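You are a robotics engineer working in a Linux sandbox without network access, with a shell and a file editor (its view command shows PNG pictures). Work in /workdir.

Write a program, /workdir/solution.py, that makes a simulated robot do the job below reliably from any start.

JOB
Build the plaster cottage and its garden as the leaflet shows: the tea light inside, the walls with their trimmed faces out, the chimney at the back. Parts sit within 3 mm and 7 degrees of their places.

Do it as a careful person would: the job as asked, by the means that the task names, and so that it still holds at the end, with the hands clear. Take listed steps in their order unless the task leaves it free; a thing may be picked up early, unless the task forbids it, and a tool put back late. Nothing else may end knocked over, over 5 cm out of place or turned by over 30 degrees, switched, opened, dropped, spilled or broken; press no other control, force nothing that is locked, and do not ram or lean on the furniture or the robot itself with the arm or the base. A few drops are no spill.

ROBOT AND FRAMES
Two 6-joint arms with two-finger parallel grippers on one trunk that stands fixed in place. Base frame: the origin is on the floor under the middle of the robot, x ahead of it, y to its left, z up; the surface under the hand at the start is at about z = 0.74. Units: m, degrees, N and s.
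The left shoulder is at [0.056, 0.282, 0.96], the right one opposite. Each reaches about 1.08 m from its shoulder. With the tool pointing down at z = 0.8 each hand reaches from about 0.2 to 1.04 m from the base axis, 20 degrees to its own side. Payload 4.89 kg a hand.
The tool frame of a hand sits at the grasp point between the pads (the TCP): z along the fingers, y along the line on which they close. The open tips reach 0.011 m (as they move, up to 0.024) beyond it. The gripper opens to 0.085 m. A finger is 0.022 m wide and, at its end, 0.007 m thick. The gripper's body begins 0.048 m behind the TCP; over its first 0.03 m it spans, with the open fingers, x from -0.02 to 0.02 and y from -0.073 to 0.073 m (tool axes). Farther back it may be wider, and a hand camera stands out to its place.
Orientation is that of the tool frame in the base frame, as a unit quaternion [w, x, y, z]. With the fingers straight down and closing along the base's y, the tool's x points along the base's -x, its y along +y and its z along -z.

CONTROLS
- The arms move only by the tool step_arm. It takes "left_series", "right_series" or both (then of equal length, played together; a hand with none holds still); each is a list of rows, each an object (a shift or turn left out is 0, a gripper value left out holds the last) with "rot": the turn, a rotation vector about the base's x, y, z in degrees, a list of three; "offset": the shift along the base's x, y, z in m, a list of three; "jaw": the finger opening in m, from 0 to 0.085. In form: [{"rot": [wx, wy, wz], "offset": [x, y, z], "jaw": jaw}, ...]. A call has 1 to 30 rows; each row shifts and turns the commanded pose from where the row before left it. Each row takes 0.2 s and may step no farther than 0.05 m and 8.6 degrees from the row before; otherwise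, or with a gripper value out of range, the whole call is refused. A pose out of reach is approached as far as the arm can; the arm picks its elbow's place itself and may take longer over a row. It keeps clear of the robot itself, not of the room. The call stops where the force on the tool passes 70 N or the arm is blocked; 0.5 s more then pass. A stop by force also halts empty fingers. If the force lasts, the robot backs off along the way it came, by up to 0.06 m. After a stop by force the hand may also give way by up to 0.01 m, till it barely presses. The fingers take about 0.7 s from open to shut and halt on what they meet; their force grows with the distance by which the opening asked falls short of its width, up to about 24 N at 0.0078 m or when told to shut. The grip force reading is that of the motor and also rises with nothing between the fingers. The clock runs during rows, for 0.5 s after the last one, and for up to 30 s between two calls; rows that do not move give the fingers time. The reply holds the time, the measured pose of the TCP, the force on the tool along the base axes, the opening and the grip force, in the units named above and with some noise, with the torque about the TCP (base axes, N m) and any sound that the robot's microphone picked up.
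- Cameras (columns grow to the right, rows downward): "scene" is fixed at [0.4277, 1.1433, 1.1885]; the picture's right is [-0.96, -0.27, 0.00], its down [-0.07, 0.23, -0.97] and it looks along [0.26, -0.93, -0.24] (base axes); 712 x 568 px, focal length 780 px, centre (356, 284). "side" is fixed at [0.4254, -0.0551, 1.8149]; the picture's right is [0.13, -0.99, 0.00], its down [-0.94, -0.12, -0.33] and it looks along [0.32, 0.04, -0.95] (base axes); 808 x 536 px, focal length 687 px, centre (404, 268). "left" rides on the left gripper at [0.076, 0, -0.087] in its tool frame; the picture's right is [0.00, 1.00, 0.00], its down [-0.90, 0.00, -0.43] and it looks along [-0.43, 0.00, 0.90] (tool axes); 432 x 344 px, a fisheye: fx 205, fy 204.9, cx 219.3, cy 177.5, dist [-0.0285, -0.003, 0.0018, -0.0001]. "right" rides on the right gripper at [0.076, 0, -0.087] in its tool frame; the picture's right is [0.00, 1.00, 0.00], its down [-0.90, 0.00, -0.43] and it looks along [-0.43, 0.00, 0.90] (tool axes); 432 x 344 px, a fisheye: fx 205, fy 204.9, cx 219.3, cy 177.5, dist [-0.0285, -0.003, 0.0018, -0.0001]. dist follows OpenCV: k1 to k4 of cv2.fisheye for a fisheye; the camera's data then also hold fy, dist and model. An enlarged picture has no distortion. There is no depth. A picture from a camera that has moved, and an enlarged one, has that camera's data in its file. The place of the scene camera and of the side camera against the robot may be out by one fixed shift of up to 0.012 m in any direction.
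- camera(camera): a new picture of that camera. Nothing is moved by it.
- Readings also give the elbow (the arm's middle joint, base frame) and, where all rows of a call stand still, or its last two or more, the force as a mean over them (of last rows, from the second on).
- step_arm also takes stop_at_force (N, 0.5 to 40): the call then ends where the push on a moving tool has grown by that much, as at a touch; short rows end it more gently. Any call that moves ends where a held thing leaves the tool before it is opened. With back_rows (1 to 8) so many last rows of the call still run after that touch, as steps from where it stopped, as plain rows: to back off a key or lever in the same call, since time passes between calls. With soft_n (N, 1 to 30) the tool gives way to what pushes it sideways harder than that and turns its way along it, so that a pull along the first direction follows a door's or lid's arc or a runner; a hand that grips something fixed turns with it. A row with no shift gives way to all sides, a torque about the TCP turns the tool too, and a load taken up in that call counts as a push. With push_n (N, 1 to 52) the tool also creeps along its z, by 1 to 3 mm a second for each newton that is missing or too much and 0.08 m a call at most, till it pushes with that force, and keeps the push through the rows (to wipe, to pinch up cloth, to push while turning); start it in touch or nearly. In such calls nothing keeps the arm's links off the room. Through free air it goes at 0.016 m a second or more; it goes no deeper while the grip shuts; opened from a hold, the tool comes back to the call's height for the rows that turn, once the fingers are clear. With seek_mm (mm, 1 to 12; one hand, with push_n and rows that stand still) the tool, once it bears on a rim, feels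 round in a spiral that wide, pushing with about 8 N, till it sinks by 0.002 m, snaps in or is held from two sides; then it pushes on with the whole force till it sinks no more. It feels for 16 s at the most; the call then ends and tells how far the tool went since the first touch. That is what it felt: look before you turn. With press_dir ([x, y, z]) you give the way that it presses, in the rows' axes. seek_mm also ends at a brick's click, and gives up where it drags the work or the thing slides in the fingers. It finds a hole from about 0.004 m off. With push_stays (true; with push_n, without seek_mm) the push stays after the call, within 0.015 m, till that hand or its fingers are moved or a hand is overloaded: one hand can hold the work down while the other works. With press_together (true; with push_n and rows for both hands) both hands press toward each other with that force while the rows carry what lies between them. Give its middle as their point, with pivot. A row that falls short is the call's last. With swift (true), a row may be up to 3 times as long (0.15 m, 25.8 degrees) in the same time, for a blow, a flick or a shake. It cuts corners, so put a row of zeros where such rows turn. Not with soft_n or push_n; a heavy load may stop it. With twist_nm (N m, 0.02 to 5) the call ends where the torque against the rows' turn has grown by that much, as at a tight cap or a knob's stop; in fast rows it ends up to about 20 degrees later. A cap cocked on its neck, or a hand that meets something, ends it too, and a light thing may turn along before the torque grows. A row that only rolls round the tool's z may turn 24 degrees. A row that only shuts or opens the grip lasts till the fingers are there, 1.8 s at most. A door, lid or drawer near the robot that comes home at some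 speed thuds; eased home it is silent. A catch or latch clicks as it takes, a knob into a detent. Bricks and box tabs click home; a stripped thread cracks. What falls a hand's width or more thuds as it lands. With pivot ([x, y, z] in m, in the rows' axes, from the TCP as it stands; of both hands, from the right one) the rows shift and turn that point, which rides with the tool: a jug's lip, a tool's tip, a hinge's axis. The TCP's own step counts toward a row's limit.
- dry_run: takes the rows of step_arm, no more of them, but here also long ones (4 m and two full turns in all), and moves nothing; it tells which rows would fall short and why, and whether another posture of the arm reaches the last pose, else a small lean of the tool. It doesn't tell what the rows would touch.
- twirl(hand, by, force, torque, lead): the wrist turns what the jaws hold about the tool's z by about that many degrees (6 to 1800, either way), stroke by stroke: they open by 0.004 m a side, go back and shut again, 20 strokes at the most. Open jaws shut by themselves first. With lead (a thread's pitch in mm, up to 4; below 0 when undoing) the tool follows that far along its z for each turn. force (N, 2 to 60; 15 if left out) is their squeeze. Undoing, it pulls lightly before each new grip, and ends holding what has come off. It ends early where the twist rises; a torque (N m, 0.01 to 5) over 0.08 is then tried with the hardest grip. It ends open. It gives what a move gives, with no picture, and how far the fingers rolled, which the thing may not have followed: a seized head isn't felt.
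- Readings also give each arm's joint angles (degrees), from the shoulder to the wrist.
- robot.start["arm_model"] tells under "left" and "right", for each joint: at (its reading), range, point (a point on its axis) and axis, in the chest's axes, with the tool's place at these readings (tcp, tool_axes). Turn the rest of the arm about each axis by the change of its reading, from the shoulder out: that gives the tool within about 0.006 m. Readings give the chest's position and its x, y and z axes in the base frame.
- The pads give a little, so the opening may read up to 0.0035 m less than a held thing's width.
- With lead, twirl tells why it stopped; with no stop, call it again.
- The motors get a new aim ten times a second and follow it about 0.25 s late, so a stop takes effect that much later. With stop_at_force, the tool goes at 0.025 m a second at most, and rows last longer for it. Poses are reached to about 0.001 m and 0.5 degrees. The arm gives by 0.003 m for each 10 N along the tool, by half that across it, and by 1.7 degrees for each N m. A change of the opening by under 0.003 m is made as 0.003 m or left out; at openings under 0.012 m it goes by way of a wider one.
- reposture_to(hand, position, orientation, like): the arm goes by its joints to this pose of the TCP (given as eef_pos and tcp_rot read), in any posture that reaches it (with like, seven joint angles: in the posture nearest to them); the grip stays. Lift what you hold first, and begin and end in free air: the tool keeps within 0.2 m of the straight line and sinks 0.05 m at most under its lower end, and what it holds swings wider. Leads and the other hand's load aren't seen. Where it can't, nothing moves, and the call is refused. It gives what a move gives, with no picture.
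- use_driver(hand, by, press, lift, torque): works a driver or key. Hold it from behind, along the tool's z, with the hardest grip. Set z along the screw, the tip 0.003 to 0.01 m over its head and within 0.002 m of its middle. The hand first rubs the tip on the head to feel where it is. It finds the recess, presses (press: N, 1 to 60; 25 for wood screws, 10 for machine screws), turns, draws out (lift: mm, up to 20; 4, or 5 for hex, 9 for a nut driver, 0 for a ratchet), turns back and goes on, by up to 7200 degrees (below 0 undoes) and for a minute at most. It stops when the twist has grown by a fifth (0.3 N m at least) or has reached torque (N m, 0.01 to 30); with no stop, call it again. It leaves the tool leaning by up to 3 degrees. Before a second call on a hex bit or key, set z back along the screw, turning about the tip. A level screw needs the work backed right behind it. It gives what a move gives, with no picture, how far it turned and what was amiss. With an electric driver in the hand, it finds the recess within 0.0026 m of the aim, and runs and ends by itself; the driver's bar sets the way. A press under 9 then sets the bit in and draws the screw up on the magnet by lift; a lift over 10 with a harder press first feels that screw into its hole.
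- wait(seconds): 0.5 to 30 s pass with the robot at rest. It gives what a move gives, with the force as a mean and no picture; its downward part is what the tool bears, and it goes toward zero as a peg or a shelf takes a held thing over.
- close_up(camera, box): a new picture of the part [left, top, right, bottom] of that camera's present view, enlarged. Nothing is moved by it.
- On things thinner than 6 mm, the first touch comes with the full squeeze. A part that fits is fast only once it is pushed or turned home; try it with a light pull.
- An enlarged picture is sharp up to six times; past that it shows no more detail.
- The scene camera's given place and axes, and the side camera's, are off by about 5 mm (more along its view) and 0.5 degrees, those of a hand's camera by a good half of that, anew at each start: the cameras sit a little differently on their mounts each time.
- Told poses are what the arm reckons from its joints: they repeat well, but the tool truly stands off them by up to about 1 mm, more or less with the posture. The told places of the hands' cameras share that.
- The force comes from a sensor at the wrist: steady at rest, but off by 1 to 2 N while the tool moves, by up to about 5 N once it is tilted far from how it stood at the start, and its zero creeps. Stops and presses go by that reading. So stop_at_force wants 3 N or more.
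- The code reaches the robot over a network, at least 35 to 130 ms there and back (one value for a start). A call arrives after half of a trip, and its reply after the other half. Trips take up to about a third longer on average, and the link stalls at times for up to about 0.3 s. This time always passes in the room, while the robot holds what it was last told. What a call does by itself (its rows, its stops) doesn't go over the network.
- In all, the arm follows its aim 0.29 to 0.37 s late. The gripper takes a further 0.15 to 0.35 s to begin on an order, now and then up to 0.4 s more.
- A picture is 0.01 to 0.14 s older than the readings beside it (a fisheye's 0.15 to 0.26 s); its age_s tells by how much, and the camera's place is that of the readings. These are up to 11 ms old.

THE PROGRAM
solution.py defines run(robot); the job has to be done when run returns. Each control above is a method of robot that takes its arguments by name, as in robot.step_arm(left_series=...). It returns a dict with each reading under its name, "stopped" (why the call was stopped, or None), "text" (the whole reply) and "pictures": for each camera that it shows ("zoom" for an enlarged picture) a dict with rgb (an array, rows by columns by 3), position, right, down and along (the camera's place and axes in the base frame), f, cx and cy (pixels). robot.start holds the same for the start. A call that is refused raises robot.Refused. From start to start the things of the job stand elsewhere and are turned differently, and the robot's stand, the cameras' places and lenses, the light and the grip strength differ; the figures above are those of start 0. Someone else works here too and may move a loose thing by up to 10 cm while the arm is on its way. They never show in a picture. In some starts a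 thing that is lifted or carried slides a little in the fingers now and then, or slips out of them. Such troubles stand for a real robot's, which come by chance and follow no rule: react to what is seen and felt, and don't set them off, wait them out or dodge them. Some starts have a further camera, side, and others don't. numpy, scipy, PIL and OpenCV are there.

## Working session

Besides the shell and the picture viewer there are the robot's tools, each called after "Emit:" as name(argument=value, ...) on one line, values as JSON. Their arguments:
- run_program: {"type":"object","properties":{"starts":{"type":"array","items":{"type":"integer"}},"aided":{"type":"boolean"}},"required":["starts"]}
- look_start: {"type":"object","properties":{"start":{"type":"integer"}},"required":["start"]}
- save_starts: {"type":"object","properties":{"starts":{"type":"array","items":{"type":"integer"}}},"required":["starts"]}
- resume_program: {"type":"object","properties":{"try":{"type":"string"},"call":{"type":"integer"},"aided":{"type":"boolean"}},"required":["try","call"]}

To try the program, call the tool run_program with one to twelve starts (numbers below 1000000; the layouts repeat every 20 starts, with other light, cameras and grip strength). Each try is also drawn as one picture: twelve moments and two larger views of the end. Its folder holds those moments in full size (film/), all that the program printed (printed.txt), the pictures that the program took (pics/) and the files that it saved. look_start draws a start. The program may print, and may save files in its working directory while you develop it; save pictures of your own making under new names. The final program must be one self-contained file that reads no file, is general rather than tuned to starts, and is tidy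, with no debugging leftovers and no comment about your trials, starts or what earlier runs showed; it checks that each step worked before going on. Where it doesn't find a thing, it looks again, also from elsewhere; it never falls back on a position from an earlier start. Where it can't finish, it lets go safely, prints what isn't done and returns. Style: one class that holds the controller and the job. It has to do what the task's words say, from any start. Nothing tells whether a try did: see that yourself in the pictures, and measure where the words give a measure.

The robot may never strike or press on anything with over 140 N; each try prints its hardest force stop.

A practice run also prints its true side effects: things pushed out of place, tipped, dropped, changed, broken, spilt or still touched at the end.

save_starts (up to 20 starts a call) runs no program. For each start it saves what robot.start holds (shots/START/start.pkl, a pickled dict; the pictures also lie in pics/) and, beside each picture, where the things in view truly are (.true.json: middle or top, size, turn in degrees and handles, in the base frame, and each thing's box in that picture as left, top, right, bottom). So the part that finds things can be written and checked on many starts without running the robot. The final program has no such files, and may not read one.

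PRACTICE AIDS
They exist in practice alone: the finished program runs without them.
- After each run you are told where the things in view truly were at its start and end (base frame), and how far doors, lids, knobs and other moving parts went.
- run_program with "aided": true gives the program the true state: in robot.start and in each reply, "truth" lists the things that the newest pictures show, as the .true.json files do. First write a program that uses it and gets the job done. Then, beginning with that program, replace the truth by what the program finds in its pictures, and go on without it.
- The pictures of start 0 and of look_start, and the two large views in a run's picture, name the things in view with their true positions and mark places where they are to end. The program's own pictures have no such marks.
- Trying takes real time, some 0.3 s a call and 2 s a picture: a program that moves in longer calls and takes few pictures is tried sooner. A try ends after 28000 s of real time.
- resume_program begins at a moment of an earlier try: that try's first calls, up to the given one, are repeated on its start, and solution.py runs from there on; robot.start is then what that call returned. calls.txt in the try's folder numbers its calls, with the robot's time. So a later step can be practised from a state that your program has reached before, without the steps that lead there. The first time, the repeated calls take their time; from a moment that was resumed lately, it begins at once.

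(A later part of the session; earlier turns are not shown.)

```bash
cd /workdir && ls && wc -l src/*.py && cat mk.sh ed.py && cat src/a_geom.py src/b_models.py
```

```text
cal0.pkl
cottage.py
dev.py
dump.py
ed.py
explib.py
fake.py
log.txt
m.png
m1.png
m_scene0.png
m_scene1.png
m_side0.png
m_side1.png
mk.sh
mont.py
mv.py
pics
rect.py
runs
shots
solution.py
src
src_bak1
src_bak2
st.py
start0
sv.py
t1.py
t10.py
t11.py
t12.py
t13.py
t14.py
t15.py
t16.py
t17.py
t18.py
t19.py
t2.py
t20.py
t21.py
t22.py
t23.py
t24.py
t25.py
t26.py
t27.py
t28.py
t29.py
t3.py
t4.py
t5.py
t6.py
t7.py
t8.py
t9.py
tmp
truths.py
z_exp.py
z_spy.py
z_survey.py
  204 src/a_geom.py
  176 src/b_models.py
  309 src/c_vision.py
  192 src/d_find.py
   98 src/e_arm.py
  127 src/f_plan.py
  205 src/h_robot.py
  202 src/i_look.py
  258 src/j_job.py
 1771 total
#!/bin/bash
cd /workdir; cat src/[a-y]_*.py $1 > solution.py; python3 -c "import solution" && wc -l solution.py
def sub(f,a,b,n=1):
    f='src/'+f; s=open(f).read(); assert s.count(a)>=1,(f,a); open(f,'w').write(s.replace(a,b) if n==0 else s.replace(a,b,n))
def cut(f,a,b,new):
    f='src/'+f; s=open(f).read(); i=s.index(a); j=s.index(b,i) if b else len(s); open(f,'w').write(s[:i]+new+s[j:])
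"""Builds the plaster cottage and its garden with two arms and their hand cameras.

Every thing is a small solid model. Colours say roughly where it stands and its edges say exactly
where. For each part a planner picks a hand and a grip that reach both ends of the move clear of
everything else, by way of a resting place where no single grip does.
"""
from functools import lru_cache
from itertools import permutations, product, takewhile
from types import SimpleNamespace as Record

import cv2
import numpy as np
from scipy.spatial import ConvexHull
from scipy.spatial.transform import Rotation

MM = 0.001
DEG = np.pi / 180
X, Y, UP = np.eye(3)
HANDS = ("right", "left")


# ---------------------------------------------------------------- poses (4 x 4 matrices)

def pose(position=(0, 0, 0), turn=(0, 0, 0)):
    result = np.eye(4)
    result[:3, :3] = Rotation.from_rotvec(np.array(turn, float)).as_matrix()
    result[:3, 3] = position
    return result


def upright(x, y, z, yaw=0.0):
    return pose((x, y, z), (0, 0, yaw))


def invert(frame):
    return np.linalg.inv(frame)


def carry(frame, points):
    return np.asarray(points) @ frame[:3, :3].T + frame[:3, 3]


def shifted(frame, offset):
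    return pose(offset) @ frame


def turn_between(first, second):
    """Rotation vector, in outer axes, that takes the first pose to the second."""
    return Rotation.from_matrix(second[:3, :3] @ first[:3, :3].T).as_rotvec()


def blend(first, second, share):
    result = pose(turn=turn_between(first, second) * share) @ first
    result[:3, 3] = first[:3, 3] + (second - first)[:3, 3] * share
    return result


def heading(frame):
    return np.arctan2(frame[1, 0], frame[0, 0])


def tilt_of(frame):
    return np.arccos(np.clip(frame[2, 2], -1, 1))


def way_up(tool):
    """The steepest way that leaves what lies between the pads untouched."""
    return unit(UP - tool[:3, 1] * tool[2, 1])


def wrap(angle, period=2 * np.pi):
    return (angle + period / 2) % period - period / 2


def length(vectors):
    return np.linalg.norm(vectors, axis=-1)


def unit(vectors):
    return vectors / np.maximum(length(vectors), 1e-12)[..., None]


def pointing_down(yaw=0.0, lean=0.0):
    """Tool axes with the camera toward the robot at yaw 0; lean swings the fingers away from the camera."""
    return pose(turn=(0, 0, yaw)) @ pose(turn=(0, np.pi - lean, 0))


# ---------------------------------------------------------------- solid models (drawn in mm, kept in m)

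def box(xs, ys, zs):
    return np.array(list(product(xs, ys, zs)), float)


def slab(outline, ys):
    return np.array([(x, y, z) for x, z in outline for y in ys], float)


def post(outline, zs):
    return np.array([(x, y, z) for x, y in outline for z in zs], float)


def oval(x, y, rx, ry=None, count=32):
    angles = np.arange(count) * 2 * np.pi / count
    return np.c_[x + rx * np.cos(angles), y + (ry or rx) * np.sin(angles)]


def oblong(x, y, half_x, half_y, corner=0.0):
    signs = [(1, 1), (-1, 1), (-1, -1), (1, -1)]
    steps = np.linspace(0, np.pi / 2, 7) if corner else [0.0]
    return np.array([(x + sx * (half_x - corner) + corner * np.cos(k * np.pi / 2 + a),
                      y + sy * (half_y - corner) + corner * np.sin(k * np.pi / 2 + a))
                     for k, (sx, sy) in enumerate(signs) for a in steps])


def lathe(profile):
    return np.vstack([post(oval(0, 0, radius), [z]) for radius, z in profile])


def ring_edges(points, normal):
    """Edges (from, to, normal, normal, only as an outline) of a flat painted figure."""
    return [(a, b, normal, normal, False) for a, b in zip(points, np.roll(points, -1, axis=0))]


def hull_planes(points):
    """Rows (normal, offset) of the faces of a convex piece; negative values are inside."""
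    return np.unique(np.round(ConvexHull(points).equations, 6), axis=0)


def outside(planes, points):
    """Roughly how far points lie outside a convex piece."""
    return (points @ planes[:, :3].T + planes[:, 3]).max(axis=-1)


def hull_edges(points):
    hull = ConvexHull(points)
    edges = []
    for face, (corners, neighbours) in enumerate(zip(hull.simplices, hull.neighbors)):
        for k, other in enumerate(neighbours):
            first, second = hull.equations[face, :3], hull.equations[other, :3]
            if other > face and first @ second < np.cos(DEG):
                a, b = points[np.delete(corners, k)]
                edges.append((a, b, first, second, first @ second > np.cos(40 * DEG)))
    return edges


def sample_edges(edges, spacing):
    """Rows (point, direction, normal, normal, only as an outline) spread along the edges."""
    rows = []
    for a, b, first, second, outline_only in edges:
        a, b = np.array(a, float), np.array(b, float)
        count = max(1, round(length(b - a) / spacing))
        rows += [np.r_[a + (b - a) * (k + 0.5) / count, unit(b - a), first, second, outline_only] for k in range(count)]
    return np.array(rows).reshape(-1, 13)


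def sample_faces(points, count):
    """Rows (point, normal) spread over the surface of a convex piece."""
    hull = ConvexHull(points)
    corners = points[hull.simplices]
    areas = length(np.cross(corners[:, 1] - corners[:, 0], corners[:, 2] - corners[:, 0]))
    faces = np.searchsorted(np.cumsum(areas) / areas.sum(), (np.arange(count) + 0.5) / count)
    shares = np.random.default_rng(0).dirichlet((1, 1, 1), count)
    return np.c_[np.einsum("nk,nkd->nd", shares, corners[faces]), hull.equations[faces, :3]]


def spots(points, normal):
    return np.c_[points, np.tile(normal, (len(points), 1))]


def make_solid(pieces):
    """The faces of convex pieces, with a ball round each."""
    centres = np.array([(piece.min(axis=0) + piece.max(axis=0)) / 2 for piece in pieces])
    return Record(planes=[hull_planes(piece) for piece in pieces], centres=centres,
                  radii=np.array([length(piece - centre).max() for piece, centre in zip(pieces, centres)]))


def make_shape(pieces, spacing, colours=(), painted=(), drawn=(), bulk=(), rounded=False):
    """A model of convex pieces.

    colours names the colour of the first pieces, painted adds (colour, spots) and drawn further edges;
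    the pieces in bulk take up room but lend no edges, and a rounded thing shows only its outline.
    """
    planes = [hull_planes(piece) for piece in pieces]

    def on_the_surface(rows, index):
        for other, faces in enumerate(planes):
            if other != index:
                rows = rows[outside(faces, rows[:, :3]) > 0.05]
        return rows

    edges = np.vstack([on_the_surface(sample_edges(hull_edges(piece), spacing), k) for k, piece in enumerate(pieces)]
                      + [sample_edges(drawn, spacing)])
    marks = {}
    for k, colour in enumerate(colours):
        marks.setdefault(colour, []).append(on_the_surface(sample_faces(pieces[k], 160), k))
    for colour, rows in painted:
        marks.setdefault(colour, []).append(rows)
    pieces = [piece * MM for piece in (*pieces, *bulk)]
    corners = np.vstack(pieces)
    middle = (corners.min(axis=0) + corners.max(axis=0)) / 2
    return Record(points=edges[:, :3] * MM, directions=edges[:, 3:6], first=edges[:, 6:9], second=edges[:, 9:12],
                  outline_only=(edges[:, 12] > 0) | rounded, pieces=pieces, solid=make_solid(pieces),
                  marks={colour: np.vstack(rows) * [MM, MM, MM, 1, 1, 1] for colour, rows in marks.items()},
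                  corners=corners, middle=middle, radius=length(corners - middle).max())


# ---------------------------------------------------------------- the kit
# A thing's origin is the middle of its foot. A panel is wide along x and has its trimmed face toward -y;
# the base has its path toward -y, the roof its peg toward +y and the frog its eyes toward +y.

PLATE, POND, FLOOR = 16.0, 12.0, 8.0
SLOT_SIZES = {"gable": (23, 6), "wall": (19, 6), "fence": (26, 5)}
RIDGE_TOP, ROOF_SEAT, PEG = 71.0, 53.5, 34.0
LEAFLET_LEAN = 30 * DEG
FRONT = np.array([0.0, -1.0, 0.0])

# Each place of the leaflet: kind of part, then x, y, z (mm) and turn (degrees) on the base.
PLACES = {
    "tea light": ("light", 0, 28, FLOOR, 0),
    "back gable": ("heart gable", 0, 68, FLOOR, 180),
    "front gable": ("door gable", 0, -12, FLOOR, 0),
    "left wall": ("wall", -35, 28, FLOOR, -90),
    "right wall": ("wall", 35, 28, FLOOR, 90),
    "roof": ("roof", 0, 28, ROOF_SEAT, 0),
    "chimney": ("chimney", 0, 28 + PEG, ROOF_SEAT + RIDGE_TOP, 0),
    "left tree": ("tree", -86, 52, FLOOR, 0),
    "right tree": ("tree", 86, 52, FLOOR, 0),
    "frog": ("frog", 78, -22, POND, 0),
    "toadstool": ("toadstool", -80, -22, FLOOR, 0),
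    "left fence": ("fence", -52, -70, FLOOR, 0),
    "right fence": ("fence", 52, -70, FLOOR, 0),
}
RACK_SLOTS = [(size, x, y) for size, y in (("gable", 65), ("wall", 0), ("fence", -65)) for x in (56, -56)]


def base_shape():
    slots = [oblong(0, y, 23, 6) for y in (68, -12)] + [oblong(x, 28, 6, 19) for x in (-35, 35)]
    slots += [oblong(x, -70, 26, 5) for x in (-52, 52)]
    holes = slots + [oval(0, 28, 18.8), oval(-86, 52, 14.7), oval(86, 52, 14.7), oval(-80, -22, 11.7)]
    pond = oval(78, -22, 22)
    stones = [oval(1, -29, 10, 6.6), oval(-3, -46, 10.6, 7.1), oval(3, -62, 9.2, 6.1), oval(-1, -77, 9.5, 6.4)]
    drawn = [edge for figure in (*holes, pond, *stones) for edge in ring_edges(post(figure, [PLATE]), UP)]
    lawn = np.array([(x, y) for x in np.linspace(-104, 104, 20) for y in np.linspace(-78, 78, 15)])
    for figure in (*holes, pond, *stones):
        lawn = lawn[outside(hull_planes(post(figure, (-9, 9))), post(lawn, [0])) > 2]
    painted = [("green", spots(post(lawn, [PLATE]), UP)), ("blue", spots(post(oval(78, -22, 15, count=12), [POND]), UP)),
               ("not green", spots(post([figure.mean(axis=0) for figure in (*holes, *stones)], [PLATE - 3]), UP))]
    return make_shape([post(oblong(0, 0, 115, 88, 20), (0, PLATE))], 3, painted=painted, drawn=drawn)


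def rack_shape():
    wood = post([(x, y) for x in np.linspace(-93, 93, 12) for y in np.linspace(-78, 78, 10)], [PLATE])
    around = post([(x, y) for x in np.linspace(-108, 108, 13) for y in np.linspace(-93, 93, 11) if abs(x) > 100 or abs(y) > 85], [PLATE])
    drawn = [edge for size, x, y in RACK_SLOTS for edge in ring_edges(post(oblong(x, y, *SLOT_SIZES[size]), [PLATE]), UP)]
    return make_shape([post(oblong(0, 0, 100, 85, 4), (0, PLATE))], 3, drawn=drawn,
                      painted=[("wood", spots(wood, UP)), ("not wood", spots(around, UP))])


def gable_shape(door):
    body = [(-40, 8), (40, 8), (40, 58), (0, 98), (-40, 58)]
    trim = [(-35.3, 12.7), (35.3, 12.7), (35.3, 56), (0, 91.4), (-35.3, 56)]
    if door:
        figure = ("blue", spots(slab(oval(0, 28, 7, 11, 10), [-5]), FRONT))
    else:
        figure = ("red", spots(slab([(s * x, z) for x, z in ((17, 51), (15, 44), (9, 36), (3, 31)) for s in (1, -1)], [-5]), FRONT))
    return make_shape([slab(body, (-5, 5)), box((-22, 22), (-5, 5), (0.3, 8))], 1.5, painted=[figure],
                      drawn=ring_edges(slab(trim, [-5.1]), FRONT))


def wall_shape():
    shutters = [oblong(x, 33, 5.5, 12) for x in (-18.5, 18.5)]
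    blue = slab([(x, z) for x in (-21, -16, 16, 21) for z in (27, 33, 39)], [-5])
    return make_shape([box((-34, 34), (-5, 5), (8, 56)), box((-18, 18), (-5, 5), (0.3, 8))], 1.5,
                      painted=[("blue", spots(blue, FRONT))],
                      drawn=[edge for figure in shutters for edge in ring_edges(slab(figure, [-5.1]), FRONT)])


def fence_shape():
    pickets = [slab([(x - 4.5, 8), (x + 4.5, 8), (x + 4.5, 34), (x, 39), (x - 4.5, 34)], (-4, 4)) for x in range(-26, 27, 13)]
    rails = [box((-26, 26), (-4, 4), (8, 13)), box((-26, 26), (-4, 4), (24, 29)), box((-25, 25), (-4, 4), (0.3, 8))]
    return make_shape(pickets + rails, 1.2, ["grey"] * len(pickets))


def roof_shape():
    slopes = [slab([(0, 52.5), (s * 52.5, 0), (s * 57, 0), (s * 57, 4.3), (0, 61.3)], (-54, 54)) for s in (-1, 1)]
    ridge = box((-11, 11), (-54, 54), (51, RIDGE_TOP))
    peg = box((-5, 5), (PEG - 5, PEG + 5), (RIDGE_TOP, 80))
    return make_shape([*slopes, ridge, peg], 2, ["red", "red", "red", "grey"])


def chimney_shape():
    flue = oblong(0, 0, 5.7, 5.7)
    painted = [("dark", spots(post(oblong(0, 0, 2, 2), [28]), UP)), ("grey", spots(post(oblong(0, 0, 9, 9), [28]), UP))]
    return make_shape([box((-10.5, 10.5), (-10.5, 10.5), (0.5, 22)), box((-12.4, 12.4), (-12.4, 12.4), (22, 27.7))], 1,
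                      painted=painted, drawn=ring_edges(post(flue, [28]), UP))


def light_shape():
    flame = lathe([(2, 19), (4.2, 23), (4.2, 26), (2.5, 31), (0.6, 35)])
    return make_shape([flame, lathe([(18, 0), (18, 18.8)])], 1.5, ["amber", "grey"])


def tree_shape():
    crown = lathe([(12, 24), (16.5, 30), (16.5, 48), (11.5, 57), (5, 64)])
    return make_shape([crown, lathe([(14, 0), (14, 14)]), lathe([(5, 14), (5, 24)])], 1.5, ["leaf"], rounded=True)


def toadstool_shape():
    cap = lathe([(16, 20), (16, 27.5), (13, 33), (7, 36)])
    return make_shape([cap, lathe([(11, 0), (11, 12), (9, 20)])], 1.5, ["red"], rounded=True)


def frog_shape():
    outlines = [oval(0, 0, 19.2, 11.3), oval(-5.9, 10.6, 6.2, count=20), oval(5.9, 10.6, 6.2, count=20)]
    return make_shape([post(outline, (0.3, 8.5)) for outline in outlines], 1.2, ["lime"] * 3, rounded=True,
                      bulk=[post(oval(0, 2, 16, 12, 8), (8, 12))])


def leaflet_shape():
    """The origin is the middle of the sheet's lower edge."""
    def on_sheet(points, behind=0):
        return carry(pose(turn=(-LEAFLET_LEAN, 0, 0)), slab(points, np.atleast_1d(behind)))

    facing = carry(pose(turn=(-LEAFLET_LEAN, 0, 0)), FRONT)
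    lawns = [(x + dx, z + dz) for x, z in ((-148, 215), (-52, 198), (52, 204), (154, 204), (-147, 113), (53, 113), (153, 113),
                                           (-147, 23), (-20, 28), (125, 22)) for dx, dz in ((-22, 10), (0, 0), (22, 10))]
    paper = [(x, z) for x in (-100, 0, 100) for z in (95, 125, 160, 255)] + [(-50, 125), (-95, 40), (50, 40), (195, 50)]
    figures = (("pale green", lawns), ("not pale green", paper), ("red", [(115, 60), (135, 60), (-20, 60), (-142, 148)]))
    return make_shape([on_sheet(oblong(0, 154, 210, 154), (0, 2))], 6,
                      painted=[(colour, spots(on_sheet(points), facing)) for colour, points in figures])


SHAPES = {"base": base_shape(), "rack": rack_shape(), "leaflet": leaflet_shape(), "door gable": gable_shape(True),
          "heart gable": gable_shape(False), "wall": wall_shape(), "fence": fence_shape(), "roof": roof_shape(),
          "chimney": chimney_shape(), "light": light_shape(), "tree": tree_shape(), "toadstool": toadstool_shape(),
          "frog": frog_shape()}


# ---------------------------------------------------------------- the gripper (tool axes)

PAD_HALF, WIDEST = 11 * MM, 85 * MM
CAMERA_PLACE = np.array([0.076, 0, -0.087])


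def tip_reach(opening):
    """How far the finger tips reach beyond the TCP."""
    return np.sqrt(0.0575 ** 2 - (opening / 2 - 0.0057) ** 2) - 0.033


def gripper_pieces(opening):
    """Convex pieces of the hand at this opening, the two pads first."""
    inner, tip = opening / 2 / MM, tip_reach(opening) / MM
    knuckle = (61 + opening / MM * 0.1, -63 - opening / MM * 0.2)
    pad = [(side * x, tip - back) for x, back in ((8.5, 0), (11, 2.5), (11, 37.5)) for side in (1, -1)]
    outlines = [(7.5, [(inner + 7, tip - 6), (inner + 11, tip - 6), (inner + 13.5, tip - 13), (inner + 14, tip - 37), (inner + 7, tip - 37)]),
                (14, [(inner + 2, tip - 37.5), (inner + 15, tip - 35), (inner + 31, tip - 49), (inner + 31, tip - 57), (inner + 2, tip - 57)]),
                (19.5, [(inner + 1, tip - 42), (inner + 13, tip - 42), (20, -78), (7, -78)]),
                (12, [(inner + 31, tip - 49), knuckle, (knuckle[0] - 8, knuckle[1] - 8), (30, -88), (inner + 20, tip - 52)])]
    pieces = [slab(pad, (side * inner, side * (inner + 7.5))) for side in (1, -1)]
    pieces += [np.array([(x, side * y, z) for y, z in outline for x in (-half, half)])
               for half, outline in outlines for side in (1, -1)]
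    pieces += [np.vstack([box((-20, 20), (-36, 36), [-63]), post(oval(0, 0, 39, count=12), (-85, -150))]),
               post(oval(0, 0, 45, count=12), (-150, -290)), box((-62, -35), (-20, 20), (-115, -68)),
               np.vstack([box((58, 100), (-19, 19), (-114, -72)), box([35], (-6, 6), (-120, -100))])]
    return [piece * MM for piece in pieces]


@lru_cache(maxsize=None)
def gripper_model(millimetres):
    """Points on the hand's skin, and the pieces that its own camera sees."""
    pieces = gripper_pieces(millimetres * MM)
    skin = []
    for k, piece in enumerate(pieces):
        spacing = 4 * MM if k < 4 else 7 * MM if k < 10 else 14 * MM
        skin += [piece, sample_edges(hull_edges(piece), spacing)[:, :3], sample_faces(piece, int(ConvexHull(piece).area / spacing ** 2 / 2))[:, :3]]
    return Record(skin=np.vstack(skin), solid=make_solid(pieces[:11]))


def gripper(opening):
    return gripper_model(round(min(opening, WIDEST) / MM))
```

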